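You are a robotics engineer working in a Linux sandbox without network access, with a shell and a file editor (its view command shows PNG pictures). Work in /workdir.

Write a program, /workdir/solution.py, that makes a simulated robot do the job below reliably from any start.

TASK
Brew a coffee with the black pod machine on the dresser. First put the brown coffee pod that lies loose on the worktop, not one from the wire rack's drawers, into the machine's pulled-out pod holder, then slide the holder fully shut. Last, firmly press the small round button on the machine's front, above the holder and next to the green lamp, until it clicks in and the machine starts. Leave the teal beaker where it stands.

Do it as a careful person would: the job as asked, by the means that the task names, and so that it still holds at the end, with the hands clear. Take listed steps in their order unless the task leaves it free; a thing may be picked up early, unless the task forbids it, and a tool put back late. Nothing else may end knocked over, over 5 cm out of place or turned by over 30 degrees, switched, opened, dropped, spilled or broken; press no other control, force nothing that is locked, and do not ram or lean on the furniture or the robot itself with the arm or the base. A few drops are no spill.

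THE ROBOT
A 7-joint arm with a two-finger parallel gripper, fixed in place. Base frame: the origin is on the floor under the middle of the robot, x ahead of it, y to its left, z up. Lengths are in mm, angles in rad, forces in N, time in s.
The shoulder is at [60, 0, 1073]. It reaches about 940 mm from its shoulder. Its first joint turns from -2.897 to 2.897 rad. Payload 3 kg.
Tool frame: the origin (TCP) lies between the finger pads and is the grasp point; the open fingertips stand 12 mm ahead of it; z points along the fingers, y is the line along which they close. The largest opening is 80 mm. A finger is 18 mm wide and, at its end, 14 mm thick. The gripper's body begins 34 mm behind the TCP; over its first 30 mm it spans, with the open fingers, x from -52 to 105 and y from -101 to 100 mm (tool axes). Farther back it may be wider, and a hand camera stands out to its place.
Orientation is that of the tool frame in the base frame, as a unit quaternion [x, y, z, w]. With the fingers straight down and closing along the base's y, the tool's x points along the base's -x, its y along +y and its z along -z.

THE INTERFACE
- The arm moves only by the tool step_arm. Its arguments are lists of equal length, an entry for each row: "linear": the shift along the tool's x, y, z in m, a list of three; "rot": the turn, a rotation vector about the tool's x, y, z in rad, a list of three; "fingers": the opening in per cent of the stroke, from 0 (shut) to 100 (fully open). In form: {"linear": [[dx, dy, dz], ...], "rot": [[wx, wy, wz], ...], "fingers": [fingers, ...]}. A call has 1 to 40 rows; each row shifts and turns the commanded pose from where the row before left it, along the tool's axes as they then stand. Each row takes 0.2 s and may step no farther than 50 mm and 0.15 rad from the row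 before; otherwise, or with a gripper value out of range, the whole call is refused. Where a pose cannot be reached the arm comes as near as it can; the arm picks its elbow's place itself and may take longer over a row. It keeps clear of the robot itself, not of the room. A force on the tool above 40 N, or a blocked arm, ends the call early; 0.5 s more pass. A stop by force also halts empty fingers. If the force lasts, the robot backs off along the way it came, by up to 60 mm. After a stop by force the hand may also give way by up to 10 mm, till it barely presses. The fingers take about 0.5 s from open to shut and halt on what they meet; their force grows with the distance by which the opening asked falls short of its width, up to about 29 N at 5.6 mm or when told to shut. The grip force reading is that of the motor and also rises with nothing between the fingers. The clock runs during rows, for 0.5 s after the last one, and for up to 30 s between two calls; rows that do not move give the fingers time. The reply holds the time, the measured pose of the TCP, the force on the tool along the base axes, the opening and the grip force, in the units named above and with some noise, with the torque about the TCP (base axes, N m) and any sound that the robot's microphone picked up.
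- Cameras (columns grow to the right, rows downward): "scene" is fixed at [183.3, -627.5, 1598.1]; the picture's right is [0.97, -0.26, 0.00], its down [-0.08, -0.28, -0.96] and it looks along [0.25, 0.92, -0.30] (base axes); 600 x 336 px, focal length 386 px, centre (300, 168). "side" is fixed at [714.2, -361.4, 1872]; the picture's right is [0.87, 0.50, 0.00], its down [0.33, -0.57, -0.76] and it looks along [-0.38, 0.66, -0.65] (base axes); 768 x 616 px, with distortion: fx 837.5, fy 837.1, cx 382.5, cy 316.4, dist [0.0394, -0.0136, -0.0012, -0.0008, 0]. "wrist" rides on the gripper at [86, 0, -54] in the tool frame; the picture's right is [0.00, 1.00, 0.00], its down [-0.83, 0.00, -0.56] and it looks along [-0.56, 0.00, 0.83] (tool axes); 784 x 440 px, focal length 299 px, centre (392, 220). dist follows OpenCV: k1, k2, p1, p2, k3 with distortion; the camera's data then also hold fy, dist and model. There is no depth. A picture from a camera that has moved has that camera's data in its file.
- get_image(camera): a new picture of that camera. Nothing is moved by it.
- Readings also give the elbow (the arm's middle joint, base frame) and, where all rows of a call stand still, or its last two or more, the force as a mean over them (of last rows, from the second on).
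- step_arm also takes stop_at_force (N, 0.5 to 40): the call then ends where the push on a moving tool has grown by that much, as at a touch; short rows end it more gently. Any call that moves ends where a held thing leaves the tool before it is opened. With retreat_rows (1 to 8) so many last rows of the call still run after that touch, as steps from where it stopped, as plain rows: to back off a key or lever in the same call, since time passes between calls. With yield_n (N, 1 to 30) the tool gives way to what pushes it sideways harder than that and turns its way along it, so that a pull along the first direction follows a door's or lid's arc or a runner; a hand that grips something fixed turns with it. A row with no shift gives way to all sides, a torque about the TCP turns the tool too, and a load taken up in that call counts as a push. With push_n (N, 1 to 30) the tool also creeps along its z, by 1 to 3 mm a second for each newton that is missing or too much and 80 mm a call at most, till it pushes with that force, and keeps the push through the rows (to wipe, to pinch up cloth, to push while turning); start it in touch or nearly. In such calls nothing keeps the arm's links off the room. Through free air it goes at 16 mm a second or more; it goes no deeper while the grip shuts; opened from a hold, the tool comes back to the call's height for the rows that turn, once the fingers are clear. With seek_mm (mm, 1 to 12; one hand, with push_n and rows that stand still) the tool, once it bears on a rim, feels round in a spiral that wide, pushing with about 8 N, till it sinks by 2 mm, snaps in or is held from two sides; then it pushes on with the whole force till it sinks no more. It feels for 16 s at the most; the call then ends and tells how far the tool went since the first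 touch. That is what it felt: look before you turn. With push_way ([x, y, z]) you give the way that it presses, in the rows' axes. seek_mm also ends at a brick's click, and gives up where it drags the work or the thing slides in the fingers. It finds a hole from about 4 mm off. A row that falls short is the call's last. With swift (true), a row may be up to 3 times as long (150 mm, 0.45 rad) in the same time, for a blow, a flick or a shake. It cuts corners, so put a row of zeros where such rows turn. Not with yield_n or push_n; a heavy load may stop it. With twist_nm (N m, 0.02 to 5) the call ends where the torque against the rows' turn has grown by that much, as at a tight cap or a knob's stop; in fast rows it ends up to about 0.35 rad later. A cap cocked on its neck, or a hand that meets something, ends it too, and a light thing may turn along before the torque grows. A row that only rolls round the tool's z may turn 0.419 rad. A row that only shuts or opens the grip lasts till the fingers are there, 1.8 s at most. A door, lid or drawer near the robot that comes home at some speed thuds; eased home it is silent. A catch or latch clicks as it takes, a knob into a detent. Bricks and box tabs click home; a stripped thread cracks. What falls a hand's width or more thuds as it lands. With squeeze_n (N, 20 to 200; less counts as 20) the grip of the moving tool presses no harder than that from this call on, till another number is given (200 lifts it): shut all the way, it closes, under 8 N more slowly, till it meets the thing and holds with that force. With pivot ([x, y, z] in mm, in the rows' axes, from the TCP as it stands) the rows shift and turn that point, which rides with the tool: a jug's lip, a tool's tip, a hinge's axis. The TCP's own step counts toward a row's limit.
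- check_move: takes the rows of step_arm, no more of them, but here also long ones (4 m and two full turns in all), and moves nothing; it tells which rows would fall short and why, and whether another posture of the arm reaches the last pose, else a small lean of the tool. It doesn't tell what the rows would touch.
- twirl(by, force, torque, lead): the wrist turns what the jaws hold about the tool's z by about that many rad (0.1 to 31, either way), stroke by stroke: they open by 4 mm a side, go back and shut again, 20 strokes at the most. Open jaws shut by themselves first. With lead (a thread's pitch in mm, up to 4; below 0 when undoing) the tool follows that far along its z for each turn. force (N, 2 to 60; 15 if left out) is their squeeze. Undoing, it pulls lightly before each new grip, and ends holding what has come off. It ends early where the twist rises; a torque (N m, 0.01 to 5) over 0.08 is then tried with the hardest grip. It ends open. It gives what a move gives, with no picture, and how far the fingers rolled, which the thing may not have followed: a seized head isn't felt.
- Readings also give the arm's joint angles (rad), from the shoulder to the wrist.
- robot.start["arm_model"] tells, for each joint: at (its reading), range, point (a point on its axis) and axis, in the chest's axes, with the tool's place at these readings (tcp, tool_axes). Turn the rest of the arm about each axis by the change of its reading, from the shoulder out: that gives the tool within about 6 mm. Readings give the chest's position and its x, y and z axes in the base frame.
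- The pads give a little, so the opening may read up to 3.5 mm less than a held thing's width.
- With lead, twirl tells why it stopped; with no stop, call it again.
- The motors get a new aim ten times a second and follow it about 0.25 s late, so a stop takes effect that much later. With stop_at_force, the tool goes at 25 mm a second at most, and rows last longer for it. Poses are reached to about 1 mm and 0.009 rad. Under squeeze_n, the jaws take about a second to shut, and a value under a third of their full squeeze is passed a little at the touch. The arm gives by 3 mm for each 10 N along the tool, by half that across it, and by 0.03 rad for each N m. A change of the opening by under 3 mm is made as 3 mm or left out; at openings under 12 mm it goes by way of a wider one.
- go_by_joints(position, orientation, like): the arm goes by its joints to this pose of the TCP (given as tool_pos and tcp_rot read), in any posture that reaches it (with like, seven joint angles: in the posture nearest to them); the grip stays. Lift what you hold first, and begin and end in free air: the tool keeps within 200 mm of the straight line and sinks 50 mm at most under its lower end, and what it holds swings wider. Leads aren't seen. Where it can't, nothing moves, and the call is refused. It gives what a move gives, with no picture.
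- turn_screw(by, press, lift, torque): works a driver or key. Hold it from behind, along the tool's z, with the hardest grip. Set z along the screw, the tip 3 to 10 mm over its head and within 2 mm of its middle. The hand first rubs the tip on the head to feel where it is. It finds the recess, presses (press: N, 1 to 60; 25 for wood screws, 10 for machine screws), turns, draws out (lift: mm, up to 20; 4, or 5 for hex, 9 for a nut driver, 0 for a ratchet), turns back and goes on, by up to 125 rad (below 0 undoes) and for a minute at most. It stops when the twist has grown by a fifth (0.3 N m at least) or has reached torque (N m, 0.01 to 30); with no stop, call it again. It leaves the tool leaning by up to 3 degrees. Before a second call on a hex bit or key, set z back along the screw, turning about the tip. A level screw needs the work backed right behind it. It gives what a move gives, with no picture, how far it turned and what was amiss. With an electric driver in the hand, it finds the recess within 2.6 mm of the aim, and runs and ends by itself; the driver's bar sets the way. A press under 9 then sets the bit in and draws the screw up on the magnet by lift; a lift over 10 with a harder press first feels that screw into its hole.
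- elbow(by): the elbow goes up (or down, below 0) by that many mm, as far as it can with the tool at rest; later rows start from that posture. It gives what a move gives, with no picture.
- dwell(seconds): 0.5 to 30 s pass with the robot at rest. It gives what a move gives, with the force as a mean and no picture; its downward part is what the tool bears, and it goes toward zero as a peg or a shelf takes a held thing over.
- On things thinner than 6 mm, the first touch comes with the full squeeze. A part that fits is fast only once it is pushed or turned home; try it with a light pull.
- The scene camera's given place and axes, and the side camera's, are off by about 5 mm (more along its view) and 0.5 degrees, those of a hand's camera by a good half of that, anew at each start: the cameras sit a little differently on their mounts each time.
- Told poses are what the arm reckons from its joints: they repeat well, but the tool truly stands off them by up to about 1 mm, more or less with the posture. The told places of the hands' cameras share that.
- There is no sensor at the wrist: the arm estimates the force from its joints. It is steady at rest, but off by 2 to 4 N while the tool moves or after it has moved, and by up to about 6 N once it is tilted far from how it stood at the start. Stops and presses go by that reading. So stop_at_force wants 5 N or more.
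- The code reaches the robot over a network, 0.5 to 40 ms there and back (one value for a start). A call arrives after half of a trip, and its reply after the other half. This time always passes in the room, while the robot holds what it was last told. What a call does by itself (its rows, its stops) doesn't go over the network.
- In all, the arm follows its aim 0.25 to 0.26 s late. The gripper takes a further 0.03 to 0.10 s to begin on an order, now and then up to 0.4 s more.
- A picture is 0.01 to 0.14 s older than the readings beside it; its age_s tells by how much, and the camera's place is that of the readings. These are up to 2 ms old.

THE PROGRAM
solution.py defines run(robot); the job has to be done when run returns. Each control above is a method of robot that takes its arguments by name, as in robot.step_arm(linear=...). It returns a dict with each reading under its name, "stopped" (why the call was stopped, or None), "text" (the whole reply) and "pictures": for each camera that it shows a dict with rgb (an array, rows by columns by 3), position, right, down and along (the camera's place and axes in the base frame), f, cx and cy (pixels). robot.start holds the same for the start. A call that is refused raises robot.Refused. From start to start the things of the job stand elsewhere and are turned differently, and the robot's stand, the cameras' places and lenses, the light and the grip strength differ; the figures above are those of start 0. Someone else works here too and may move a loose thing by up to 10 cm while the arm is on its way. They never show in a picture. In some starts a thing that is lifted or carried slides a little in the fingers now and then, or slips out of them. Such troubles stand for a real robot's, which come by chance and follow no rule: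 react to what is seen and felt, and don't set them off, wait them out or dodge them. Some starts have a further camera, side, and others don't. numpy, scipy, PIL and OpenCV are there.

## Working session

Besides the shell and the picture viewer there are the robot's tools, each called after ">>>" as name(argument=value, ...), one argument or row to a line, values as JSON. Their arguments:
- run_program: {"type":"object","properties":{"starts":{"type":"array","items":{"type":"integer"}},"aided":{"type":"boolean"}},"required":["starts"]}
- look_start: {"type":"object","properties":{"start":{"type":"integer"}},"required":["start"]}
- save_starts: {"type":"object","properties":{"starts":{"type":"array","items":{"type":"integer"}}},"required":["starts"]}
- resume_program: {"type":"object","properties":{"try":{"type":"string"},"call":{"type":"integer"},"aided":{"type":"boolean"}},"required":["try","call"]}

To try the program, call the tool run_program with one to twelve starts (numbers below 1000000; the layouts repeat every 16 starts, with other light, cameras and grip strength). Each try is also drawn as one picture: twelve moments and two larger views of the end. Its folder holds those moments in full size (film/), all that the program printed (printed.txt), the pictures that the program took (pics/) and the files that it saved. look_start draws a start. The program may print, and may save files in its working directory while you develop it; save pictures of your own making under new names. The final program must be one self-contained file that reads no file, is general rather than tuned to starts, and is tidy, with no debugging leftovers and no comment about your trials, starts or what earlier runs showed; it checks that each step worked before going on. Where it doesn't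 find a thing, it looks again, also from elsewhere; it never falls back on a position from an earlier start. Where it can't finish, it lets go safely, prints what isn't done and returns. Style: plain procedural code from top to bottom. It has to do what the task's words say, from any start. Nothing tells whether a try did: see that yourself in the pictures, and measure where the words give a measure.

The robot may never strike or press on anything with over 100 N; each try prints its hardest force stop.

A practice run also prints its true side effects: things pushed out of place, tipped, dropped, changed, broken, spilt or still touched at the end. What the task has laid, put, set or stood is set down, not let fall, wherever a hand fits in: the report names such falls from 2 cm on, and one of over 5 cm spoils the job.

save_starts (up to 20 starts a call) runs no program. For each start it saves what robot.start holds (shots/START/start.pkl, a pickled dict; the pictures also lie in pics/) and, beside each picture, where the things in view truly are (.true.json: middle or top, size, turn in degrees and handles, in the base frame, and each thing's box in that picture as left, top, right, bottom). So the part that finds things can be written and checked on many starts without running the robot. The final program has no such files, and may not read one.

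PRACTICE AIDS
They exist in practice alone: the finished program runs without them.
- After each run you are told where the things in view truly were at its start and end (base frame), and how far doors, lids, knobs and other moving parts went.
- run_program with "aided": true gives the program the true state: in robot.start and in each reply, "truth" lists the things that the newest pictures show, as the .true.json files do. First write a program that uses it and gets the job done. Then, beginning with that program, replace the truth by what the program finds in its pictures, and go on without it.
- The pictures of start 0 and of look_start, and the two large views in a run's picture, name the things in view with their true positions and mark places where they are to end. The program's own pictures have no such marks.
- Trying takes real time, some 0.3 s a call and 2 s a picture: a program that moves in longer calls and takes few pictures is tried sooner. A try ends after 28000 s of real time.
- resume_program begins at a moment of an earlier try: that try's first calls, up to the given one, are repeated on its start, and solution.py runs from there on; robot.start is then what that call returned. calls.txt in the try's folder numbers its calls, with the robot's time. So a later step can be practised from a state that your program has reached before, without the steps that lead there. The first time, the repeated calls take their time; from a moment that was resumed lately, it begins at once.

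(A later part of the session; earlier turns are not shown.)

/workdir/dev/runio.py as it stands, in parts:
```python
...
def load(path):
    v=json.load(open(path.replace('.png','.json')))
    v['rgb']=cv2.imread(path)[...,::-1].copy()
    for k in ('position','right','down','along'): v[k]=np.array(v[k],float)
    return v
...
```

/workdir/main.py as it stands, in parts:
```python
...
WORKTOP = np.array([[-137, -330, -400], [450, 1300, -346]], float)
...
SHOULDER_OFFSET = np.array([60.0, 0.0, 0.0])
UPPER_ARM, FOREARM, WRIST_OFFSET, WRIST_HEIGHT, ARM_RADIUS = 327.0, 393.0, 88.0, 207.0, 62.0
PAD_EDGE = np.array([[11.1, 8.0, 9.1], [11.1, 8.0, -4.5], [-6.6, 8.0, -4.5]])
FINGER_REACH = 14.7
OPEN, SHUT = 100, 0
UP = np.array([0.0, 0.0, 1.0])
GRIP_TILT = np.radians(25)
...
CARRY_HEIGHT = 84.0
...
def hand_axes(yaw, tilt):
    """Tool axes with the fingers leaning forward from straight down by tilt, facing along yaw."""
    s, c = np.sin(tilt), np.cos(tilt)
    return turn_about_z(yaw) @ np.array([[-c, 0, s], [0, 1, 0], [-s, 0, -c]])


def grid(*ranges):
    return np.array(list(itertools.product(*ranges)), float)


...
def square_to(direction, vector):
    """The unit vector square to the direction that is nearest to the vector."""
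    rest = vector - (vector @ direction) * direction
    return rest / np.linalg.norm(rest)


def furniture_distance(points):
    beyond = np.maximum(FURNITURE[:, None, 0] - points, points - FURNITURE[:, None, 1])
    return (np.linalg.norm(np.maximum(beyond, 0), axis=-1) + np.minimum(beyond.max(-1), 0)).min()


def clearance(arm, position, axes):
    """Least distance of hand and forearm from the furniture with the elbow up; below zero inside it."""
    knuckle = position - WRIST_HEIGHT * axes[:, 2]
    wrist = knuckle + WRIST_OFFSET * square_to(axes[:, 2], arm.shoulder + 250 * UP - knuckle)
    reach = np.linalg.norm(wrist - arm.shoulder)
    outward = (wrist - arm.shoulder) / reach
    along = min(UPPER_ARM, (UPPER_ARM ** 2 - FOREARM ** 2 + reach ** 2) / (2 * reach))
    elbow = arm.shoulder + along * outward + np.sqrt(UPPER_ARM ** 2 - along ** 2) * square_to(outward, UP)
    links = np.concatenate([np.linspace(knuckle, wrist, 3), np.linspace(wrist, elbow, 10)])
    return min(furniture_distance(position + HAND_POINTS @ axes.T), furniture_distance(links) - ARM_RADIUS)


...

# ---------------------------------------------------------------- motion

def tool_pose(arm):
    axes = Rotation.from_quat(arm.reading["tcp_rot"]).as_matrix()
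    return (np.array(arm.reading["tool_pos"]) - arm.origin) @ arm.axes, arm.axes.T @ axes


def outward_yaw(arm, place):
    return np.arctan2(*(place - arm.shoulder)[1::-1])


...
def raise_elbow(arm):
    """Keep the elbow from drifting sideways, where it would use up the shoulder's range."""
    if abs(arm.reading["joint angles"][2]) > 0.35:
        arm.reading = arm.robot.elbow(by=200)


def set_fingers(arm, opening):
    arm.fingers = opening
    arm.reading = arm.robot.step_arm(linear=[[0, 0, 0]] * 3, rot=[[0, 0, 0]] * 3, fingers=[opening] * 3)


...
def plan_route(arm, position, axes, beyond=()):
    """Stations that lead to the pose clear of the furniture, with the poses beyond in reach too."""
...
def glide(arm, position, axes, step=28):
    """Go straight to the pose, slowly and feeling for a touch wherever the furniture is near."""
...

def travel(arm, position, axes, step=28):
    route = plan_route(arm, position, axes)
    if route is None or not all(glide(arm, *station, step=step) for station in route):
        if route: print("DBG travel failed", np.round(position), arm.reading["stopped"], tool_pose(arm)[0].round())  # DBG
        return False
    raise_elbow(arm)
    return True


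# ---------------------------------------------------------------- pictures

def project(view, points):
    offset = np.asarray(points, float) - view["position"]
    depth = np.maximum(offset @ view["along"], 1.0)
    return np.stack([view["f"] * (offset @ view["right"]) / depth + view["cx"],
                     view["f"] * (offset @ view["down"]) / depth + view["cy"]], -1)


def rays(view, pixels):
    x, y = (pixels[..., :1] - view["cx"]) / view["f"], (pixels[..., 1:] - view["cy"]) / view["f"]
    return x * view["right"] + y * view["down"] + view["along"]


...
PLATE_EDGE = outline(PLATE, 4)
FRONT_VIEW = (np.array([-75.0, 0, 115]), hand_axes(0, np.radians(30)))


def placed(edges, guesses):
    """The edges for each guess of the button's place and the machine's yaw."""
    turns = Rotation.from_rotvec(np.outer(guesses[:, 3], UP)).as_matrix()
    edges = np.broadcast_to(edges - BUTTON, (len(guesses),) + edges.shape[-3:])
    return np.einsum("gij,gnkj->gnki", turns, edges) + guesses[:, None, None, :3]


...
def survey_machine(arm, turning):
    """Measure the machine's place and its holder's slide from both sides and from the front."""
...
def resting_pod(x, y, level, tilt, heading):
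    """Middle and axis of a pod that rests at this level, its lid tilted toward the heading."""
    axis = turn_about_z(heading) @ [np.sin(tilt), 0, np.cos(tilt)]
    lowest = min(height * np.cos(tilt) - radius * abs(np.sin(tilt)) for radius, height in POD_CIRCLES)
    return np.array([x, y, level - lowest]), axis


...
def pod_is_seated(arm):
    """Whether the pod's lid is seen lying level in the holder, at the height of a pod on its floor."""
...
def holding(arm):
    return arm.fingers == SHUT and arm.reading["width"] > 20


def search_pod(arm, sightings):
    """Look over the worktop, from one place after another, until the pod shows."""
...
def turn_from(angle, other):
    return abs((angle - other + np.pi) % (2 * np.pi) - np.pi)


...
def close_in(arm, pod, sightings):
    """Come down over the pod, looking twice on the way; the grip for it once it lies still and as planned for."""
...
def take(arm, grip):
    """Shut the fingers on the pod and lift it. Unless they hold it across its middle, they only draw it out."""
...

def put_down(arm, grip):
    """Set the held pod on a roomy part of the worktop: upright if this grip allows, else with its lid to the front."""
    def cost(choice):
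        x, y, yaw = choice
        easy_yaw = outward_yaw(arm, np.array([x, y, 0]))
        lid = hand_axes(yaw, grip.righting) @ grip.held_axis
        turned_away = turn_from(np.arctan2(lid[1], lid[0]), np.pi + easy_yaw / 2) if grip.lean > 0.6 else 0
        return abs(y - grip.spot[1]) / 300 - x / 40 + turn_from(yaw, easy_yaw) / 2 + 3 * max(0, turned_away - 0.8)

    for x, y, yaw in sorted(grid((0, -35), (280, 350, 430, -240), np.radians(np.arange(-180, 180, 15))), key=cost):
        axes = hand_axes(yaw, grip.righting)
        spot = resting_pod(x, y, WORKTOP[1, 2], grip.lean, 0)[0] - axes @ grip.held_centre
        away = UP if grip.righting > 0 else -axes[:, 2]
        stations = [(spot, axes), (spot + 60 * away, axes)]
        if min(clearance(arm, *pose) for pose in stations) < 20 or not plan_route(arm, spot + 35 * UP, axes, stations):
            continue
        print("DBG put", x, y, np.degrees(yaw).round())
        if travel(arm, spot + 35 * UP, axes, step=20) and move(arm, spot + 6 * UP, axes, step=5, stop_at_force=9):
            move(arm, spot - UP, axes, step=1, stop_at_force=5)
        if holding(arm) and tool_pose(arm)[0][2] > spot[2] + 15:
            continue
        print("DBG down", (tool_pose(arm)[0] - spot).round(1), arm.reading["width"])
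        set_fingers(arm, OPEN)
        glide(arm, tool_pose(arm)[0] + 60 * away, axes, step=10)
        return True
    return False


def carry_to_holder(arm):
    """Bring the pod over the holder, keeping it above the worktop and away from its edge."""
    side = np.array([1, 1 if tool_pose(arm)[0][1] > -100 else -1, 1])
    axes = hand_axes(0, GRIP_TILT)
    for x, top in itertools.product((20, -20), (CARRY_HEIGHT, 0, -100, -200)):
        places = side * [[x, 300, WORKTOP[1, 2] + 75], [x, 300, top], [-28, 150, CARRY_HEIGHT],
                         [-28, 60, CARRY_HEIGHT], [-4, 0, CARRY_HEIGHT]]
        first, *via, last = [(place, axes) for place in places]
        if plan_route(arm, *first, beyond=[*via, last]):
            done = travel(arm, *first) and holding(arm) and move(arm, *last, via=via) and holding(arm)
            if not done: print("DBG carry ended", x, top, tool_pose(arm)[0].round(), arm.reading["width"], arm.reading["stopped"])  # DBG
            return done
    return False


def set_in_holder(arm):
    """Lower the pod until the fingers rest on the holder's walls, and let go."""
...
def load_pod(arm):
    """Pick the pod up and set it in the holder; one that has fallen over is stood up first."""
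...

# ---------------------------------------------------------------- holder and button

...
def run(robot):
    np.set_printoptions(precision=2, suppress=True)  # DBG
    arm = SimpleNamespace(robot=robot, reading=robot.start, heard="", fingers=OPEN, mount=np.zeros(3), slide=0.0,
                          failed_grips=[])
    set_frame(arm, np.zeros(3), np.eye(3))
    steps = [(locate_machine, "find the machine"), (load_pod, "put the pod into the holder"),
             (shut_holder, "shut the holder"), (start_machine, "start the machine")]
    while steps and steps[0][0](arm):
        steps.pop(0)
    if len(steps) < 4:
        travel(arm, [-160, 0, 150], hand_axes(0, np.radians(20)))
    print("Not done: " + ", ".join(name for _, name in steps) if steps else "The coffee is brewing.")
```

```bash
cd /workdir && cat dev/drop.py; echo ------; cat dev/resume.py; echo -----; cat dev/probe.py; ls runs | tail -30
```

```text
# ---- DEV HARNESS: lets the pod go at a random row of the carry, to exercise the recovery
import random
_move, _carry = move, carry_to_holder
_count = [0]
def _truth(arm):
    out = []
    for cam in ("scene", "side"):
        try: r = arm.robot.get_image(camera=cam)
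        except Exception: continue
        for t in r.get("truth", []):
            if t["name"] == "coffee pod":
                c = (np.array(t["centre"]) - arm.origin) @ arm.axes
                if not (abs(c[1]) < 115 and c[0] > 20 and -330 < c[2] < -200):
                    out.append((c.round().tolist(), t.get("tilt")))
    return out[:1]

def move(arm, position, axes, step=28, settle=1, via=(), **options):
    if not via or _count[0] >= 5:
        return _move(arm, position, axes, step, settle, via, **options)
    _count[0] += 1
    poses = through(tool_pose(arm), [*via, (position, axes)], step, 0.12)
    k = random.randrange(8, len(poses) - 1)
    rows = rows_for(tool_pose(arm), poses[:k + 3], SHUT)
    rows["fingers"][k:] = [OPEN] * len(rows["fingers"][k:])
    arm.reading = arm.robot.step_arm(**rows)
    arm.fingers = OPEN
    arm.reading = arm.robot.dwell(seconds=3)
    print("DROP", poses[k][0].round().tolist(), _truth(arm))
    return False

_load = load_pod
def load_pod(arm):
    while True:
        before = _count[0]
        if _load(arm): return True
        if _count[0] - before < 2 or _count[0] >= 6: return False
def shut_holder(arm): return True
def start_machine(arm): return True
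_run = run
def run(robot):
    _run(robot)
    print("\n" * 700 + " " * 1400 + "END")
------


# ---- DEV HARNESS
def locate_machine(arm):
    here = np.array(arm.reading["tool_pos"])
    o, yaw = min(FRAMES, key=lambda f: np.linalg.norm(np.array(f[2]) - (here - f[0]) @ turn_about_z(np.radians(f[1] + 180))))[:2]
    set_frame(arm, np.array(o, float), turn_about_z(np.radians(yaw + 180)))
    set_fingers(arm, OPEN)
    travel(arm, [-130, 60, 140], hand_axes(-0.25, np.radians(30)))
    calibrated_look(arm); calibrated_look(arm)
    return survey_machine(arm, turning=True)
def shut_holder(arm): return True
def start_machine(arm): return True
FRAMES = [((570, 103, 1256), -135, (-27, 61, 85)), ((426, 320, 1256), 180, (-28, 126, 83)), ((711, 174, 1256), -135, (20, 300, -186))]
-----


def run(robot):
    np.set_printoptions(precision=2, suppress=True)
    arm = SimpleNamespace(robot=robot, reading=robot.start, heard="", fingers=OPEN, mount=np.zeros(3), slide=0.0, failed_grips=[])
    o, yaw = ((570, 103, 1256), -135) if robot.start["tool_pos"][1] < 350 else ((426, 320, 1256), 180)
    set_frame(arm, np.array(o, float), turn_about_z(np.radians(yaw + 180)))
    p, axes = tool_pose(arm)
    print(p, axes.round(2).tolist(), arm.reading["joint angles"], clearance(arm, p, axes), [j["range"] for j in robot.start.get("arm_model", {}).get("joints", [])])
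    global in_reach
    def in_reach(arm, stations):
        start = tool_pose(arm)
        r = arm.robot.check_move(**rows_for(start, through(start, stations, 200, 0.6), arm.fingers))
        print([s[0].round().tolist() for s in stations], r["text"][:330])
        return "would fall short" not in r
    print(plan_route(arm, [-170, 170, 70], hand_axes(0.35, 0.09)) is not None)
017_start230
017_start231
017_start233
017_start237
017_start238
018_start300
018_start301
018_start302
018_start303
018_start310
018_start311
019_start311
020_start311
021_start311
022_start311
023_start311
024_start311
025_start400
025_start401
025_start402
025_start404
025_start407
025_start412
025_start413
025_start414
026_start400
027_start404
028_start402
029_start400
030_start402
```

```bash
cd /workdir && cat runs/029_start400/printed.txt; echo; cat runs/030_start402/printed.txt; echo; python3 -c "
import pickle
d=pickle.load(open('shots/1000/start.pkl','rb'))
import pprint
pprint.pprint(d['arm_model']); print({k:v for k,v in d.items() if k not in ('pictures','arm_model','text')})
"
```

```text
[-106.91  134.49 -295.9 ] [[0.5, 0.0, 0.87], [0.0, -1.0, 0.0], [0.87, -0.0, -0.5]] [1.241, -1.124, -1.691, 2.861, -2.611, 0.136, -2.018] 77.90724852044966 []
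[[-170.0, 170.0, 70.0]] would fall short: row 1, 2, 3, 4, 5 (row 1: the arm would meet the robot's body; short by 75.0 mm and 0.559 rad; another posture of the arm reaches the last pose)
[[-107.0, 134.0, 70.0], [-170.0, 170.0, 70.0]] would fall short: row 2, 3, 4, 5, 6, 7 (row 2: joint 5, 6 at its end (1 is at the shoulder); short by 88.0 mm and 0.0 rad; another posture of the arm reaches the last pose)
False

[ -27.5  288.2 -262.6] [[0.64, 0.71, -0.29], [0.65, -0.7, -0.3], [-0.42, 0.0, -0.91]] [0.859, 1.021, 0.435, 0.689, -0.223, 1.89, -2.787] 29.473030491749057 []
[[-170.0, 170.0, 70.0]] would fall short: row 3, 4, 5 (row 3: joint 7 at its end (1 is at the shoulder); short by 25.0 mm and 0.192 rad; another posture of the arm reaches the last pose)
[[-60.0, 288.0, 70.0], [-170.0, 170.0, 70.0]] would fall short: row 1, 2, 3, 4, 5, 6, 7 (row 1: the arm is stretched; short by 136.0 mm and 0.0 rad; another posture of the arm reaches the last pose)
False

{'at': [0.96447, -0.37629, 0.10472, 1.29905, 0.04957, 2.21814, 1.09101],
 'axis': [[0.0, 0.0, 1.0],
          [-0.8217, 0.5699, 0.0],
          [-0.2094, -0.302, 0.93],
          [-0.8726, 0.487, -0.0384],
          [0.3688, 0.7084, 0.6018],
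          [-0.8874, 0.461, 0.0012],
          [-0.0018, -0.0009, -1.0]],
 'point': [[60.0, 0.0, 0.0],
           [60.0, 0.0, 0.0],
           [-6.2, -95.4, 293.9],
           [30.2, -27.8, 324.0],
           [145.4, 202.0, 620.9],
           [145.4, 202.0, 620.9],
           [185.8, 280.0, 513.8]],
 'range': [[-2.86234, 2.86234],
           [-1.72788, 1.72788],
           [-2.86234, 2.86234],
           [0.10472, 3.03687],
           [-2.86234, 2.86234],
           [-0.57596, 3.12414],
           [-3.64774, 2.07694]],
 'slides': [False, False, False, False, False, False, False],
 'tcp': [185.6, 280.0, 413.8],
 'tool_axes': [[-1.0, -0.0006, 0.0018],
               [-0.0006, 1.0, -0.0009],
               [-0.0018, -0.0009, -1.0]]}
{'stopped': None, 'time': 0.0, 'tool_pos': [185.6, 279.9, 1486.8], 'tcp_rot': [0.0, 1.0, 0.0, -0.001], 'contact_force': [0.0, 0.0, 0.0], 'ft_torque': [0.0, 0.0, 0.0], 'width': 80.0, 'gripper_force': 0.1, 'joint angles': [0.965, -0.377, 0.105, 1.299, 0.049, 2.218, 1.091], 'elbow': [30.0, -28.0, 1397.0], 'chest position': [0.0, 0.1, 1073.0], 'chest axes': [[1.0, 0.0002, 0.0], [-0.0002, 1.0, 0.0], [0.0, 0.0, 1.0]]}
```

View /workdir/start0/pics/000_side.png

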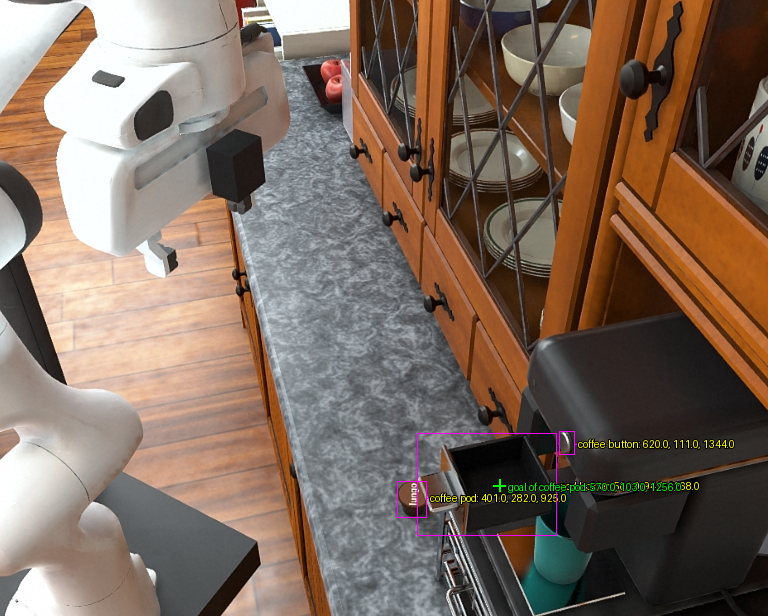

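```bash
cd /workdir && ls runs/028_start402 runs/028_start402/film | head -50; cat runs/028_start402/printed.txt | head -60; tail -60 runs/028_start402/calls.txt | cut -c1-200
```

```text
runs/028_start402:
calls.txt
film
film.png
pics
printed.txt
solution.py

runs/028_start402/film:
00_0s.png
01_20s.png
02_37s.png
03_59s.png
04_78s.png
05_99s.png
06_116s.png
07_141s.png
08_168s.png
09_199s.png
10_238s.png
11_270s.png
DBG mount [ 1.2  1.8 -1. ] 0.81
DBG mount [ 0.   0.  -0.1] 0.81
DBG machine [ 39.57 -30.46  87.44   0.    -0.14] [0.8 0.7]
DBG found [  48.5  212.6 -327.1] [ 0.93 -0.26  0.26] 0.65
DBG grip [140. -60.  25.  95.] None 14.2 0
DBG pod [  60.7  217.  -331. ] [ 0.  0. -1.] 0.69 4
DBG width 36.6
DBG put -35.0 280.0 -135.0
DBG down [ 0.2 -0.1 -0.6] 36.6
Not done: put the pod into the holder, shut the holder, start the machine
194 232.7 s check_move
195 232.8 s check_move
196 237.9 s step_arm
197 239.3 s step_arm
198 239.3 s get_image
199 241.2 s check_move
200 242.6 s step_arm
201 242.6 s get_image
202 246.1 s step_arm
203 248.3 s step_arm
204 249.8 s step_arm
205 251.2 s step_arm
206 252.7 s step_arm
207 252.8 s check_move
208 252.9 s check_move
209 253.0 s check_move
210 253.0 s check_move
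211 253.1 s check_move
212 253.2 s check_move
213 253.2 s check_move
214 253.3 s check_move
215 257.5 s step_arm
216 258.3 s elbow
217 260.2 s step_arm
218 262.7 s step_arm
219 264.0 s step_arm
220 265.9 s step_arm
221 267.1 s step_arm
222 267.2 s check_move
223 267.2 s check_move
224 267.3 s check_move
225 267.4 s check_move
226 267.4 s check_move
227 267.5 s check_move
228 267.6 s check_move
229 267.6 s check_move
230 267.7 s check_move
231 267.8 s check_move
232 267.9 s check_move
233 267.9 s check_move
234 268.0 s check_move
235 268.1 s check_move
236 268.2 s check_move
237 268.2 s check_move
238 268.3 s check_move
239 268.4 s check_move
240 268.5 s check_move
241 268.5 s check_move
242 268.6 s check_move
243 268.7 s check_move
244 268.7 s check_move
245 268.8 s check_move
246 268.9 s check_move
247 269.0 s check_move
248 269.3 s check_move
249 269.3 s check_move
250 269.4 s check_move
251 269.5 s check_move
252 269.6 s check_move
253 269.7 s check_move
```

```bash
cd /workdir && cp main.py dev/v5.py && python3 - <<'EOF'
s=open('main.py').read()
s=s.replace('''def travel(arm, position, axes, step=28):
    route = plan_route(arm, position, axes)
    if route is None or not all(glide(arm, *station, step=step) for station in route):
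        if route: print("DBG travel failed", np.round(position), arm.reading["stopped"], tool_pose(arm)[0].round())  # DBG
        return False
    raise_elbow(arm)
    return True
''','''def travel(arm, position, axes, step=28):
    route = plan_route(arm, position, axes)
    if route is None:
        return False
    for station in route:
        arm.trail.append(tool_pose(arm))
        if not glide(arm, *station, step=step):
            print("DBG travel failed", np.round(position), arm.reading["stopped"], tool_pose(arm)[0].round())  # DBG
            return False
    raise_elbow(arm)
    return True


def back_out(arm):
    """Retrace the hand's way until the machine's front is within reach again, which unwinds the arm."""
    for pose in arm.trail[::-1]:
        if plan_route(arm, *FRONT_VIEW):
            break
        print("DBG back", pose[0].round())
        travel(arm, *pose)
    arm.trail.clear()
''')
s=s.replace('''        set_fingers(arm, OPEN)
        sightings = []
''','''        set_fingers(arm, OPEN)
        back_out(arm)
        sightings = []
''')
s=s.replace('''failed_grips=[])''','''failed_grips=[], trail=[])''')
open('main.py','w').write(s)
EOF
cat > dev/forearm.py <<'EOF'

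# ---- DEV HARNESS: true forearm clearance after each move
_mv = move
def _links(arm):
    m = MODEL
    pts = [np.array(p, float) for p in m["point"]] + [np.array(m["tcp"], float)]
    ax = [np.array(a, float) for a in m["axis"]]
    for i, (q, q0) in enumerate(zip(arm.reading["joint angles"], m["at"])):
        R = Rotation.from_rotvec(ax[i] / np.linalg.norm(ax[i]) * (q - q0)).as_matrix()
        for j in range(i + 1, 8):
            pts[j] = pts[i] + R @ (pts[j] - pts[i])
            if j < 7: ax[j] = R @ ax[j]
    return (np.array(pts) + arm.reading["chest position"] - arm.origin) @ arm.axes
def move(arm, position, axes, step=28, settle=1, via=(), **options):
    r = _mv(arm, position, axes, step, settle, via, **options)
    if arm.origin.any():
        p = _links(arm)
        true = furniture_distance(np.concatenate([np.linspace(p[3], p[4], 20), np.linspace(p[4], p[6], 5)])) - ARM_RADIUS
        if true < 45:
            print("ARM", tool_pose(arm)[0].round(), "true", round(true), "model", round(clearance(arm, *tool_pose(arm))), "elbow", p[3].round(), "wrist", p[4].round(), np.round(arm.reading["joint angles"], 1))
    return r
EOF
python3 - <<'EOF'
import pickle
d=pickle.load(open('/workdir/shots/1000/start.pkl','rb'))
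open('/workdir/dev/forearm.py','a').write("MODEL = %r\n" % d['arm_model'])
EOF
cat main.py dev/resume.py dev/forearm.py > solution.py; python3 -m py_compile solution.py
```

```text
(no output)
```

>>> resume_program(
  try="025_start402",
  call=172,
)

```text
start 402: the program ran to its end; ended at 380 s after 169 calls; force stops 0; side effects: coffee pod h7 was dropped, not set down; picture: runs/031_start402/film.png
truly, at the start (base frame, mm): coffee pod middle [318.0, 722.0, 925.0], turned 69.0 degrees; coffee machine holder top [426.0, 320.0, 1256.0], turned 180.0 degrees; pod holder middle [414.0, 320.0, 1268.0], slid to 85.0 (shut 0.0, open 85.0); coffee button middle [467.0, 290.0, 1344.0], slid to -0.0 (shut 0.0, open 3.0)
truly, at the end (base frame, mm): coffee pod middle [449.0, 319.0, 1271.0], turned 152.0 degrees; coffee machine holder top [438.0, 320.0, 1256.0], turned 180.0 degrees; pod holder middle [426.0, 320.0, 1268.0], slid to 72.7 (shut 0.0, open 85.0); coffee button middle [467.0, 290.0, 1344.0], slid to -0.0 (shut 0.0, open 3.0); espresso beaker middle [510.0, 320.0, 1154.0], turned 180.0 degrees; pod coffee machine middle [620.0, 320.0, 1235.0], turned -90.0 degrees; mug middle [676.0, 360.0, 1536.0], turned -84.0 degrees; coffee pod middle [480.0, 320.0, 1022.0], turned 180.0 degrees; coffee pod middle [480.0, 250.0, 1022.0], turned 180.0 degrees
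truly, parts that move: pod holder slides from 0 (shut) to 85 (open) mm: 85 at the start, 71.8 to 85 on the way, 72.7 at the end; coffee button slides from 0 (shut) to 3 (open) mm: -0 at the start, -0 to -0 on the way, -0 at the end; upper pod drawer slides from 0 (shut) to 200 (open) mm: 0 at the start, 0 to 0 on the way, 0 at the end; tea light drawer slides from 0 (shut) to 205 (open) mm: 0 at the start, 0 to 0 on the way, 0 at the end; lower pod drawer slides from 0 (shut) to 200 (open) mm: -0 at the start, -0 to -0 on the way, 0 at the end; battery drawer slides from 0 (shut) to 394 (open) mm: 0 at the start, 0 to 0 on the way, 0 at the end; clothes peg drawer slides from 0 (shut) to 205 (open) mm: 0 at the start, 0 to 0 on the way, 0 at the end
 elbow [-181.  -69.  -81.] wrist [  5. 276. -99.] [ 0.8  1.   0.4  0.9 -0.2  1.7 -2.8]
DBG down [0.1 0.1 0.5] 37.0
ARM [ -26.  289. -262.] true 18 model 29 elbow [-190.  -62.  -83.] wrist [  5. 276. -40.] [ 0.9  1.   0.4  0.7 -0.2  1.9 -2.8]
DBG back [  30.  241. -296.]
DBG travel failed [  30.  241. -296.] None [  31.  244. -279.]
DBG back [  -7.  271. -268.]
DBG travel failed [  -7.  271. -268.] None [  -7.  270. -289.]
DBG back [ -59.  271. -267.]
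DBG back [ -60.  215. -230.]
DBG found [ -31.8  297.5 -327.1] [-0.92 -0.28  0.26] 0.91
DBG grip [ 14.  25. -48.   2.] None 3.4 0
DBG pod [ -31.7  299.1 -327.1] [-0.94 -0.24  0.26] 1.12 4
DBG width 44.4
DBG put 0.0 280.0 135.0
DBG down [0.2 0.2 1.3] 44.4
DBG back [ -46.  296. -276.]
DBG found [  -0.4  277.2 -331. ] [0. 0. 1.] 0.91
DBG grip [30. 25. 25.  0.] None 0.0 0
ARM [  -1.  278. -214.] true 28 model 24 elbow [-293. -155.   91.] wrist [-100.  154.  -55.] [ 1.2  0.3 -0.2  1.8 -0.3  0.6  0.7]
ARM [  -0.  277. -271.] true 35 model 21 elbow [-285. -137.   77.] wrist [ -97.  152. -112.] [ 1.2  0.4 -0.2  1.9 -0.3  0.5  0.7]
DBG pod [   0.1  279.  -331. ] [0. 0. 1.] 0.99 2
ARM [   0.  279. -280.] true 35 model 24 elbow [-284. -131.   73.] wrist [ -95.  155. -119.] [ 1.2  0.4 -0.2  1.9 -0.3  0.5  0.8]
ARM [  -0.  279. -314.] true 28 model 23 elbow [-279. -119.   62.] wrist [ -94.  153. -152.] [ 1.2  0.5 -0.2  1.9 -0.3  0.4  0.8]
DBG width 44.4
ARM [  -1.  279. -268.] true 37 model 23 elbow [-284. -137.   77.] wrist [ -97.  154. -108.] [ 1.2  0.4 -0.2  1.9 -0.3  0.5  0.8]
ARM [-6.  1. 85.] true 39 model 28 elbow [-346. -384.  136.] wrist [-135.  -74.  253.] [ 1.4 -0.4 -0.4  1.9 -0.5  1.4  1. ]
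DBG held [ -0.9   0.  -18.5] 2.1 0.76
ARM [-2.  0. 72.] true 30 model 16 elbow [-346. -387.  136.] wrist [-131.  -75.  240.] [ 1.4 -0.4 -0.4  1.9 -0.5  1.4  1. ]
ARM [-2. -1. 55.] true 25 model 1 elbow [-348. -391.  135.] wrist [-131.  -76.  224.] [ 1.4 -0.4 -0.4  2.  -0.5  1.4  1. ]
ARM [-2. -0. 49.] true 23 model -5 elbow [-348. -391.  135.] wrist [-130.  -76.  217.] [ 1.4 -0.4 -0.4  2.  -0.5  1.3  1. ]
DBG lowered [-1.9 -0.2 48.7] 44.4
ARM [-3.  1. 84.] true 36 model 25 elbow [-349. -382.  137.] wrist [-133.  -74.  252.] [ 1.4 -0.4 -0.4  1.9 -0.5  1.4  1. ]
DBG seated [14.56 -4.    0.  ] 0.13
ARM [-4.  1. 84.] true 38 model 26 elbow [-340. -387.  135.] wrist [-133.  -75.  252.] [ 1.5 -0.4 -0.4  1.9 -0.6  1.4  1. ]
DBG seated [14.56 -1.    0.  ] 0.17
Not done: put the pod into the holder, shut the holder, start the machine
```

```bash
cd /workdir && head -40 runs/031_start402/printed.txt | cut -c1-200; ls runs/031_start402/pics | tail -4
```

```text
DBG mount [ 1.2  1.8 -1. ] 0.78
DBG mount [-0.2 -0.1 -0.2] 0.81
DBG machine [ 38.96 -30.44  87.6    0.01   0.56] [0.8  0.68]
DBG found [  60.3  214.5 -331. ] [ 0.  0. -1.] 0.72
DBG grip [140. -60.  25.  95.] None 14.2 0
DBG pod [  61.1  217.3 -331. ] [ 0.  0. -1.] 0.69 4
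DBG width 37.4
DBG put -35.0 280.0 -135.0
ARM [ -25.  290. -286.] true 22 model 33 elbow [-186.  -65.  -80.] wrist [  6. 276. -63.] [ 0.8  1.   0.4  0.8 -0.2  1.8 -2.8]
ARM [ -26.  289. -315.] true 27 model 26 elbow [-182.  -69.  -78.] wrist [  5. 276. -93.] [ 0.8  1.   0.4  0.9 -0.2  1.7 -2.8]
ARM [ -26.  289. -321.] true 30 model 24 elbow [-181.  -69.  -81.] wrist [  5. 276. -99.] [ 0.8  1.   0.4  0.9 -0.2  1.7 -2.8]
DBG down [0.1 0.1 0.5] 37.0
ARM [ -26.  289. -262.] true 18 model 29 elbow [-190.  -62.  -83.] wrist [  5. 276. -40.] [ 0.9  1.   0.4  0.7 -0.2  1.9 -2.8]
DBG back [  30.  241. -296.]
DBG travel failed [  30.  241. -296.] None [  31.  244. -279.]
DBG back [  -7.  271. -268.]
DBG travel failed [  -7.  271. -268.] None [  -7.  270. -289.]
DBG back [ -59.  271. -267.]
DBG back [ -60.  215. -230.]
DBG found [ -31.8  297.5 -327.1] [-0.92 -0.28  0.26] 0.91
DBG grip [ 14.  25. -48.   2.] None 3.4 0
DBG pod [ -31.7  299.1 -327.1] [-0.94 -0.24  0.26] 1.12 4
DBG width 44.4
DBG put 0.0 280.0 135.0
DBG down [0.2 0.2 1.3] 44.4
DBG back [ -46.  296. -276.]
DBG found [  -0.4  277.2 -331. ] [0. 0. 1.] 0.91
DBG grip [30. 25. 25.  0.] None 0.0 0
ARM [  -1.  278. -214.] true 28 model 24 elbow [-293. -155.   91.] wrist [-100.  154.  -55.] [ 1.2  0.3 -0.2  1.8 -0.3  0.6  0.7]
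ARM [  -0.  277. -271.] true 35 model 21 elbow [-285. -137.   77.] wrist [ -97.  152. -112.] [ 1.2  0.4 -0.2  1.9 -0.3  0.5  0.7]
DBG pod [   0.1  279.  -331. ] [0. 0. 1.] 0.99 2
ARM [   0.  279. -280.] true 35 model 24 elbow [-284. -131.   73.] wrist [ -95.  155. -119.] [ 1.2  0.4 -0.2  1.9 -0.3  0.5  0.8]
ARM [  -0.  279. -314.] true 28 model 23 elbow [-279. -119.   62.] wrist [ -94.  153. -152.] [ 1.2  0.5 -0.2  1.9 -0.3  0.4  0.8]
DBG width 44.4
ARM [  -1.  279. -268.] true 37 model 23 elbow [-284. -137.   77.] wrist [ -97.  154. -108.] [ 1.2  0.4 -0.2  1.9 -0.3  0.5  0.8]
ARM [-6.  1. 85.] true 39 model 28 elbow [-346. -384.  136.] wrist [-135.  -74.  253.] [ 1.4 -0.4 -0.4  1.9 -0.5  1.4  1. ]
DBG held [ -0.9   0.  -18.5] 2.1 0.76
ARM [-2.  0. 72.] true 30 model 16 elbow [-346. -387.  136.] wrist [-131.  -75.  240.] [ 1.4 -0.4 -0.4  1.9 -0.5  1.4  1. ]
ARM [-2. -1. 55.] true 25 model 1 elbow [-348. -391.  135.] wrist [-131.  -76.  224.] [ 1.4 -0.4 -0.4  2.  -0.5  1.4  1. ]
ARM [-2. -0. 49.] true 23 model -5 elbow [-348. -391.  135.] wrist [-130.  -76.  217.] [ 1.4 -0.4 -0.4  2.  -0.5  1.3  1. ]
375_wrist.json
375_wrist.png
379_wrist.json
379_wrist.png
```

View /workdir/runs/031_start402/film.png

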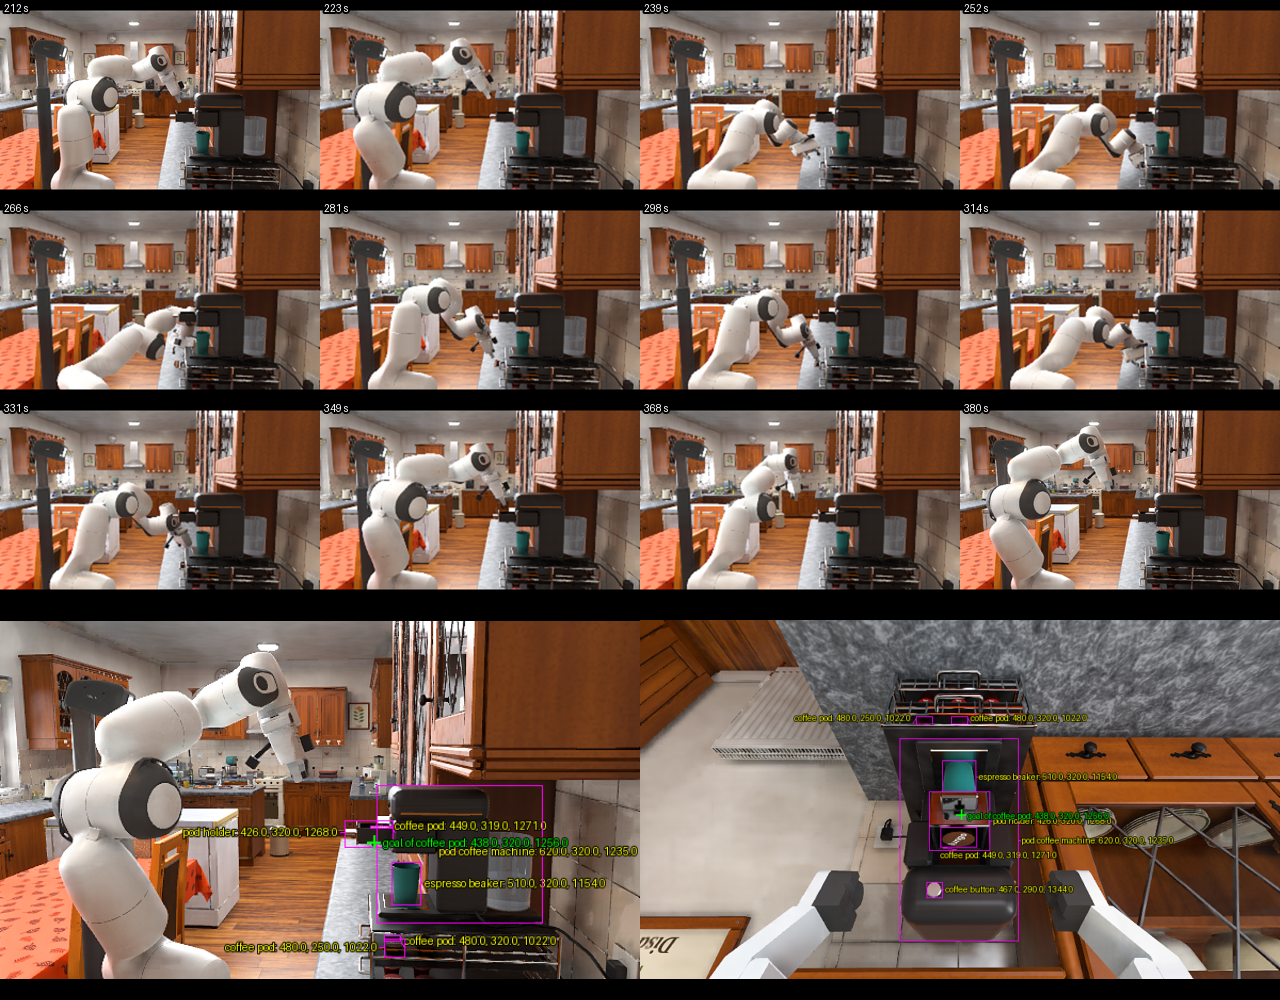

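View /workdir/runs/031_start402/pics/375_wrist.png

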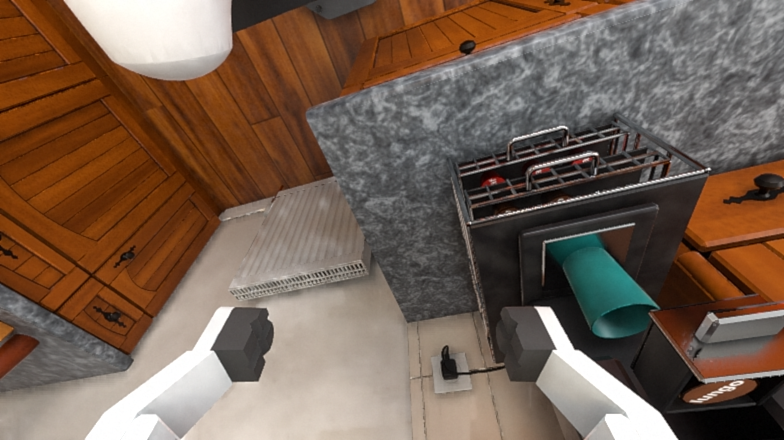

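```bash
cd /workdir && python3 - <<'EOF'
s=open('main.py').read()
s=s.replace('''UPPER_ARM, FOREARM, WRIST_OFFSET, WRIST_HEIGHT, ARM_RADIUS = 327.0, 393.0, 88.0, 207.0, 62.0
''','''UPPER_ARM, FOREARM, FOREARM_BEND, WRIST_OFFSET, WRIST_HEIGHT, ARM_RADIUS = 327.0, 393.0, 65.0, 88.0, 207.0, 62.0
''')
s=s.replace('''    links = np.concatenate([np.linspace(knuckle, wrist, 3), np.linspace(wrist, elbow, 10)])
''','''    bend = elbow + 0.3 * (wrist - elbow) + FOREARM_BEND * square_to((wrist - elbow) / FOREARM, UP)
    links = np.concatenate([np.linspace(*ends, 6) for ends in ((knuckle, wrist), (wrist, bend), (bend, elbow))])
''')
open('main.py','w').write(s)
EOF
cat > dev/t30.py <<'EOF'
import sys; sys.path.insert(0,'/workdir')
import importlib.util, numpy as np
from types import SimpleNamespace
def load(p):
    sp=importlib.util.spec_from_file_location('m',p); m=importlib.util.module_from_spec(sp); sp.loader.exec_module(m); return m
new,old=load('/workdir/main.py'),load('/workdir/dev/v5.py')
arm=SimpleNamespace(shoulder=np.array([60-426,-320,1073-1256.]))
for p,y,t in (([-26,289,-262],-135,25),([-26,289,-321],-135,25),([0,279,-314],30,25),([0,279,-214],30,25),([-108,402,-314],30,25),([-4,0,84],0,25)):
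    ax=new.hand_axes(np.radians(y),np.radians(t))
    print(p,y,round(old.clearance(arm,np.array(p,float),ax)),round(new.clearance(arm,np.array(p,float),ax)))
EOF
python3 dev/t30.py; cat dev/t26.py | head -60
```

```text
[-26, 289, -262] -135 31 12
[-26, 289, -321] -135 24 14
[0, 279, -314] 30 23 23
[0, 279, -214] 30 26 26
[-108, 402, -314] 30 127 122
[-4, 0, 84] 0 26 26
from runio import *
import sol_test as S, time
from types import SimpleNamespace as N
arm=N(shoulder=np.array(eval(sys.argv[1]),float))
def best(x,y):
    c=np.array([x,y,-346+17.])
    ow=S.outward_yaw(arm,c)
    yaws=np.radians(np.arange(-180,180,10))
    yaws=sorted([y for y in yaws if not (3.45<(y-ow)%(2*np.pi)<4.25)],key=lambda y:S.turn_from(y,0))
    for k,offs in enumerate(([(0,0)],[(0,8),(0,-8)],[(s*10,l) for s in (1,-1) for l in (0,8,-8)],[(s*18,l) for s in (1,-1) for l in (0,8,-8)],[(s*24,l) for s in (1,-1) for l in (0,8,-8)])):
      for yaw in yaws:
        for t in np.radians([25,12,0,-32,-48,-60,-72]):
          axes=S.hand_axes(yaw,t); away=S.UP if t>0 else -axes[:,2]
          for a,l in offs:
            spot=c+S.turn_about_z(yaw)@[a,l,0]
            spot[2]=max(spot[2],-346+5-(S.HAND_POINTS@axes[2]).min())
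            if spot[2]>-346+34: continue
            if S.furniture_distance(spot+S.HAND_POINTS[::5]@axes.T)<2: continue
            if min(S.clearance(arm,spot+h*away,axes) for h in (0,25,50,100))>2: return f'{k}:{int(round(np.degrees(yaw))):4d}/{int(round(np.degrees(t))):3d}'
    return '    --    '
xs=(-35,-15,10,40,70,90,110,125,135)
print('      '+' '.join(f'{x:10d}' for x in xs))
for y in (0,80,140,153,165,185,205,225,245,275,305,340,400):
    print(f'{y:4d}   '+' '.join('          ' if (y<150 and x>(-35 if y<60 else -15)) else best(x,y) for x in xs),flush=True)
```

```bash
cd /workdir && python3 - <<'EOF'
s=open('main.py').read()
def rep(a,b):
    global s
    assert s.count(a)==1,(s.count(a),a)
    s=s.replace(a,b)
rep('''    for pose in arm.trail[::-1]:
        if plan_route(arm, *FRONT_VIEW):
            break
        print("DBG back", pose[0].round())
        travel(arm, *pose)
    arm.trail.clear()
''','''    for (x, y, z), axes in arm.trail[::-1]:
        if plan_route(arm, *FRONT_VIEW):
            break
        print("DBG back", np.round([x, y, z]))
        travel(arm, [x, y, max(z, WORKTOP[1, 2] + 80)], axes)
    arm.trail.clear()
''')
a=s.index('def put_down(arm, grip):'); b=s.index('def carry_to_holder')
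s=s[:a]+'''def set_on_worktop(arm, spot, axes, away):
    """Lower the held pod till it touches and let go; False if the hand doesn't get there."""
    if travel(arm, spot + 35 * UP, axes, step=20) and move(arm, spot + 6 * UP, axes, step=5, stop_at_force=9):
        move(arm, spot - UP, axes, step=1, stop_at_force=5)
    if holding(arm) and tool_pose(arm)[0][2] > spot[2] + 15:
        return False
    print("DBG down", (tool_pose(arm)[0] - spot).round(1), arm.reading["width"])
    set_fingers(arm, OPEN)
    glide(arm, tool_pose(arm)[0] + 60 * away, tool_pose(arm)[1], step=10)
    return True


def put_down(arm, grip):
    """Set the held pod on a roomy part of the worktop, else back where it was.

    It is set upright if this grip allows, else with its lid to the front for the next grip.
    """
    def cost(choice):
        x, y, yaw = choice
        easy_yaw = outward_yaw(arm, np.array([x, y, 0]))
        lid = hand_axes(yaw, grip.righting) @ grip.held_axis
        turned_away = turn_from(np.arctan2(lid[1], lid[0]), np.pi + easy_yaw / 2) if grip.lean > 0.6 else 0
        return abs(y - grip.spot[1]) / 300 - x / 40 + turn_from(yaw, easy_yaw) / 2 + 3 * max(0, turned_away - 0.8)

    for x, y, yaw in sorted(grid((0, -35), (280, 350, 430, -240), np.radians(np.arange(-180, 180, 15))), key=cost):
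        axes = hand_axes(yaw, grip.righting)
        spot = resting_pod(x, y, WORKTOP[1, 2], grip.lean, 0)[0] - axes @ grip.held_centre
        away = UP if grip.righting > 0 else -axes[:, 2]
        stations = [(spot, axes), (spot + 60 * away, axes)]
        if min(clearance(arm, *pose) for pose in stations) > 20 and plan_route(arm, spot + 35 * UP, axes, stations):
            print("DBG put", x, y, np.degrees(yaw).round())
            if set_on_worktop(arm, spot, axes, away):
                return True
    arm.failed_grips.append(grip.axes)
    return set_on_worktop(arm, grip.spot, grip.axes, grip.away)


'''+s[b:]
a=s.index('def load_pod(arm):'); b=s.index('# ---------------------------------------------------------------- holder and button')
s=s[:a]+'''def load_pod(arm):
    """Pick the pod up and set it in the holder; one that has fallen over is stood up first."""
    misses = 0
    for _ in range(16):
        sightings = []
        pod = search_pod(arm, sightings)
        if pod: print("DBG found", pod.centre.round(1), pod.axis.round(2), pod.match.round(2))  # DBG
        grip = pod and close_in(arm, pod, sightings)
        if grip and take(arm, grip) and grip.ready and carry_to_holder(arm):
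            set_in_holder(arm)
            if not holding(arm) and pod_is_seated(arm):
                return True
        if holding(arm) and not put_down(arm, grip):
            return False
        set_fingers(arm, OPEN)
        back_out(arm)
        survey_machine(arm, turning=False)
        if not pod and travel(arm, *OVER_HOLDER) and pod_is_seated(arm):
            return True
        misses = 0 if grip else misses + (1 if pod else 2)
        if misses >= 4:
            return False
    return False


'''+s[b:]
rep('''FRONT_VIEW = (np.array([-75.0, 0, 115]), hand_axes(0, np.radians(30)))


def placed''','''

def placed''')
rep('''# ---------------------------------------------------------------- motion

''','''# ---------------------------------------------------------------- motion

FRONT_VIEW = (np.array([-75.0, 0, 115]), hand_axes(0, np.radians(30)))
OVER_HOLDER = (np.array([-4.0, 0, CARRY_HEIGHT]), hand_axes(0, GRIP_TILT))
HAND_CLEAR = (np.array([-160.0, 0, 150]), hand_axes(0, np.radians(20)))


''')
rep('''    axes = hand_axes(0, GRIP_TILT)
    for x, top in itertools.product''','''    axes = OVER_HOLDER[1]
    for x, top in itertools.product''')
rep('''[-28, 60, CARRY_HEIGHT], [-4, 0, CARRY_HEIGHT]]''','''[-28, 60, CARRY_HEIGHT], OVER_HOLDER[0]]''')
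a=s.index('    while steps and steps[0][0](arm):')
s=s[:a]+'''    try:
        while steps and steps[0][0](arm):
            steps.pop(0)
        if arm.origin.any():
            travel(arm, *HAND_CLEAR)
    except robot.Refused as refusal:
        print("The robot refused a call:", refusal)
    print("Not done: " + ", ".join(name for _, name in steps) if steps else "The coffee is brewing.")
'''
open('main.py','w').write(s)
EOF
cat main.py dev/resume.py > solution.py; python3 -m py_compile solution.py
```

```text
(no output)
```

>>> resume_program(
  try="025_start402",
  call=172,
)

```text
start 402: the program ran to its end; ended at 382 s after 161 calls; force stops 0; side effects: coffee pod h7 was dropped, not set down; picture: runs/032_start402/film.png
truly, at the start (base frame, mm): coffee pod middle [318.0, 722.0, 925.0], turned 69.0 degrees; coffee machine holder top [426.0, 320.0, 1256.0], turned 180.0 degrees; pod holder middle [414.0, 320.0, 1268.0], slid to 85.0 (shut 0.0, open 85.0); coffee button middle [467.0, 290.0, 1344.0], slid to -0.0 (shut 0.0, open 3.0)
truly, at the end (base frame, mm): coffee pod middle [424.0, 323.0, 1271.0], turned 101.0 degrees; coffee machine holder top [426.0, 320.0, 1256.0], turned 180.0 degrees; pod holder middle [414.0, 320.0, 1268.0], slid to 84.8 (shut 0.0, open 85.0); coffee button middle [467.0, 290.0, 1344.0], slid to -0.0 (shut 0.0, open 3.0); espresso beaker middle [510.0, 320.0, 1154.0], turned -180.0 degrees; pod coffee machine middle [620.0, 320.0, 1235.0], turned -90.0 degrees; mug middle [676.0, 360.0, 1536.0], turned -84.0 degrees; coffee pod middle [480.0, 320.0, 1022.0], turned -180.0 degrees; coffee pod middle [480.0, 250.0, 1022.0], turned -180.0 degrees
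truly, parts that move: pod holder slides from 0 (shut) to 85 (open) mm: 85 at the start, 84.8 to 85 on the way, 84.8 at the end; coffee button slides from 0 (shut) to 3 (open) mm: -0 at the start, -0 to -0 on the way, -0 at the end; upper pod drawer slides from 0 (shut) to 200 (open) mm: 0 at the start, 0 to 0 on the way, 0 at the end; tea light drawer slides from 0 (shut) to 205 (open) mm: 0 at the start, 0 to 0 on the way, 0 at the end; lower pod drawer slides from 0 (shut) to 200 (open) mm: -0 at the start, -0 to -0 on the way, -0 at the end; battery drawer slides from 0 (shut) to 394 (open) mm: 0 at the start, 0 to 0 on the way, 0 at the end; clothes peg drawer slides from 0 (shut) to 205 (open) mm: 0 at the start, 0 to 0 on the way, 0 at the end
DBG mount [ 1.2  1.8 -1. ] 0.78
DBG mount [-0.2 -0.1 -0.2] 0.81
DBG machine [ 39.01 -30.44  87.7    0.     0.82] [0.8  0.67]
DBG found [  48.6  212.8 -327.1] [ 0.94 -0.24  0.26] 0.66
DBG grip [140. -60.  25.  95.] None 14.3 0
DBG pod [  61.1  217.1 -331. ] [ 0.  0. -1.] 0.68 4
DBG width 36.6
DBG put -35.0 280.0 -105.0
DBG down [-0.2 -0.2 -1.3] 36.3
DBG back [  32.  242. -295.]
DBG back [  -6.  270. -268.]
DBG back [ -60.  272. -227.]
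DBG back [ -60.  213. -226.]
DBG machine [ 39.81 -29.98  87.86   0.     0.37] [0.8  0.68]
DBG found [ -34.5  285.3 -327.1] [-0.24 -0.94  0.26] 0.84
DBG grip [ 77.  12. -48.  15.] None 5.1 0
DBG pod [ -33.4  287.  -327.1] [-0.24 -0.94  0.26] 0.92 4
DBG width 44.4
DBG put 0.0 280.0 135.0
DBG down [-0.   0.   1.6] 44.4
DBG back [ -37.  275. -275.]
DBG back [ -38.  273. -221.]
DBG back [ -93.  285. -227.]
DBG machine [ 39.73 -30.16  87.96   0.    -0.1 ] [0.8 0.7]
DBG found [  -4.8  283.1 -331. ] [0. 0. 1.] 0.92
DBG grip [30. 25. 25.  0.] None 0.0 0
DBG pod [  -4.1  284.6 -331. ] [0. 0. 1.] 1.0 2
DBG width 44.4
DBG held [ -2.6   0.  -16.7] 4.3 0.76
DBG lowered [-1.7  0.4 48.9] 44.4
DBG seated [-1.1  3.   0. ] 0.85
The coffee is brewing.
```

>>> resume_program(
  try="025_start400",
  call=60,
)

```text
start 400: the program ran to its end; ended at 171 s after 113 calls; force stops 0; side effects: coffee pod h7 was dropped, not set down; picture: runs/033_start400/film.png
truly, at the start (base frame, mm): coffee pod middle [401.0, 282.0, 925.0], turned 118.0 degrees; coffee machine holder top [570.0, 103.0, 1256.0], turned -135.0 degrees; pod holder middle [561.0, 94.0, 1268.0], slid to 85.0 (shut 0.0, open 85.0); coffee button middle [620.0, 111.0, 1344.0], slid to -0.0 (shut 0.0, open 3.0)
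truly, at the end (base frame, mm): coffee pod middle [574.0, 99.0, 1271.0], turned -168.0 degrees; coffee machine holder top [570.0, 103.0, 1256.0], turned -135.0 degrees; pod holder middle [561.0, 95.0, 1268.0], slid to 84.6 (shut 0.0, open 85.0); coffee button middle [620.0, 111.0, 1344.0], slid to -0.0 (shut 0.0, open 3.0); espresso beaker middle [629.0, 163.0, 1154.0], turned -135.0 degrees; pod coffee machine middle [707.0, 240.0, 1235.0], turned -45.0 degrees; mug middle [718.0, 308.0, 1536.0], turned -39.0 degrees; mug middle [814.0, 208.0, 1536.0], turned -48.0 degrees; coffee pod middle [608.0, 141.0, 1022.0], turned -135.0 degrees; coffee pod middle [658.0, 92.0, 1022.0], turned -135.0 degrees
truly, parts that move: pod holder slides from 0 (shut) to 85 (open) mm: 85 at the start, 84.6 to 85 on the way, 84.6 at the end; coffee button slides from 0 (shut) to 3 (open) mm: -0 at the start, -0 to -0 on the way, -0 at the end; upper pod drawer slides from 0 (shut) to 200 (open) mm: 0 at the start, 0 to 0 on the way, 0 at the end; lower pod drawer slides from 0 (shut) to 200 (open) mm: 0 at the start, 0 to 0 on the way, 0 at the end; battery drawer slides from 0 (shut) to 394 (open) mm: 0 at the start, 0 to 0 on the way, 0 at the end; tea light drawer slides from 0 (shut) to 205 (open) mm: 0 at the start, 0 to 0 on the way, 0 at the end
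DBG mount [ 0.  -0.6  0.8] 0.84
DBG mount [ 0.   0.  -0.1] 0.84
DBG machine [ 41.46 -29.21  87.7    0.01  -1.17] [0.84 0.82]
DBG found [ -22.4   98.9 -331. ] [0. 0. 1.] 0.67
DBG grip [-180.  -60.  -48.   12.] (0, -8) 6.3 0
DBG pod [ -24.4   99.1 -331. ] [0. 0. 1.] 0.59 4
DBG width 44.8
DBG drawn [-47.  27.   2.] 44.8 None
DBG back [-110.  107. -268.]
DBG back [ -83.   99. -231.]
DBG back [-119.   99.   70.]
DBG back [-170.  169.   70.]
DBG back [-77.   0. 116.]
DBG back [-130.  -59.  140.]
DBG back [-129.   59.  140.]
DBG back [-130.   61.  140.]
DBG back [-27.  60.  84.]
DBG found [ -72.   131.9 -331. ] [0. 0. 1.] 0.99
DBG grip [-10.  25.  25.   0.] None 0.0 0
DBG pod [ -72.9  132.8 -331. ] [0. 0. 1.] 0.91 2
DBG width 44.5
DBG held [ -1.6   0.  -18.5] 3.6 0.74
DBG lowered [-3.3  0.1 48.5] 44.5
DBG seated [-0.17 -6.    0.  ] 0.82
The coffee is brewing.
```

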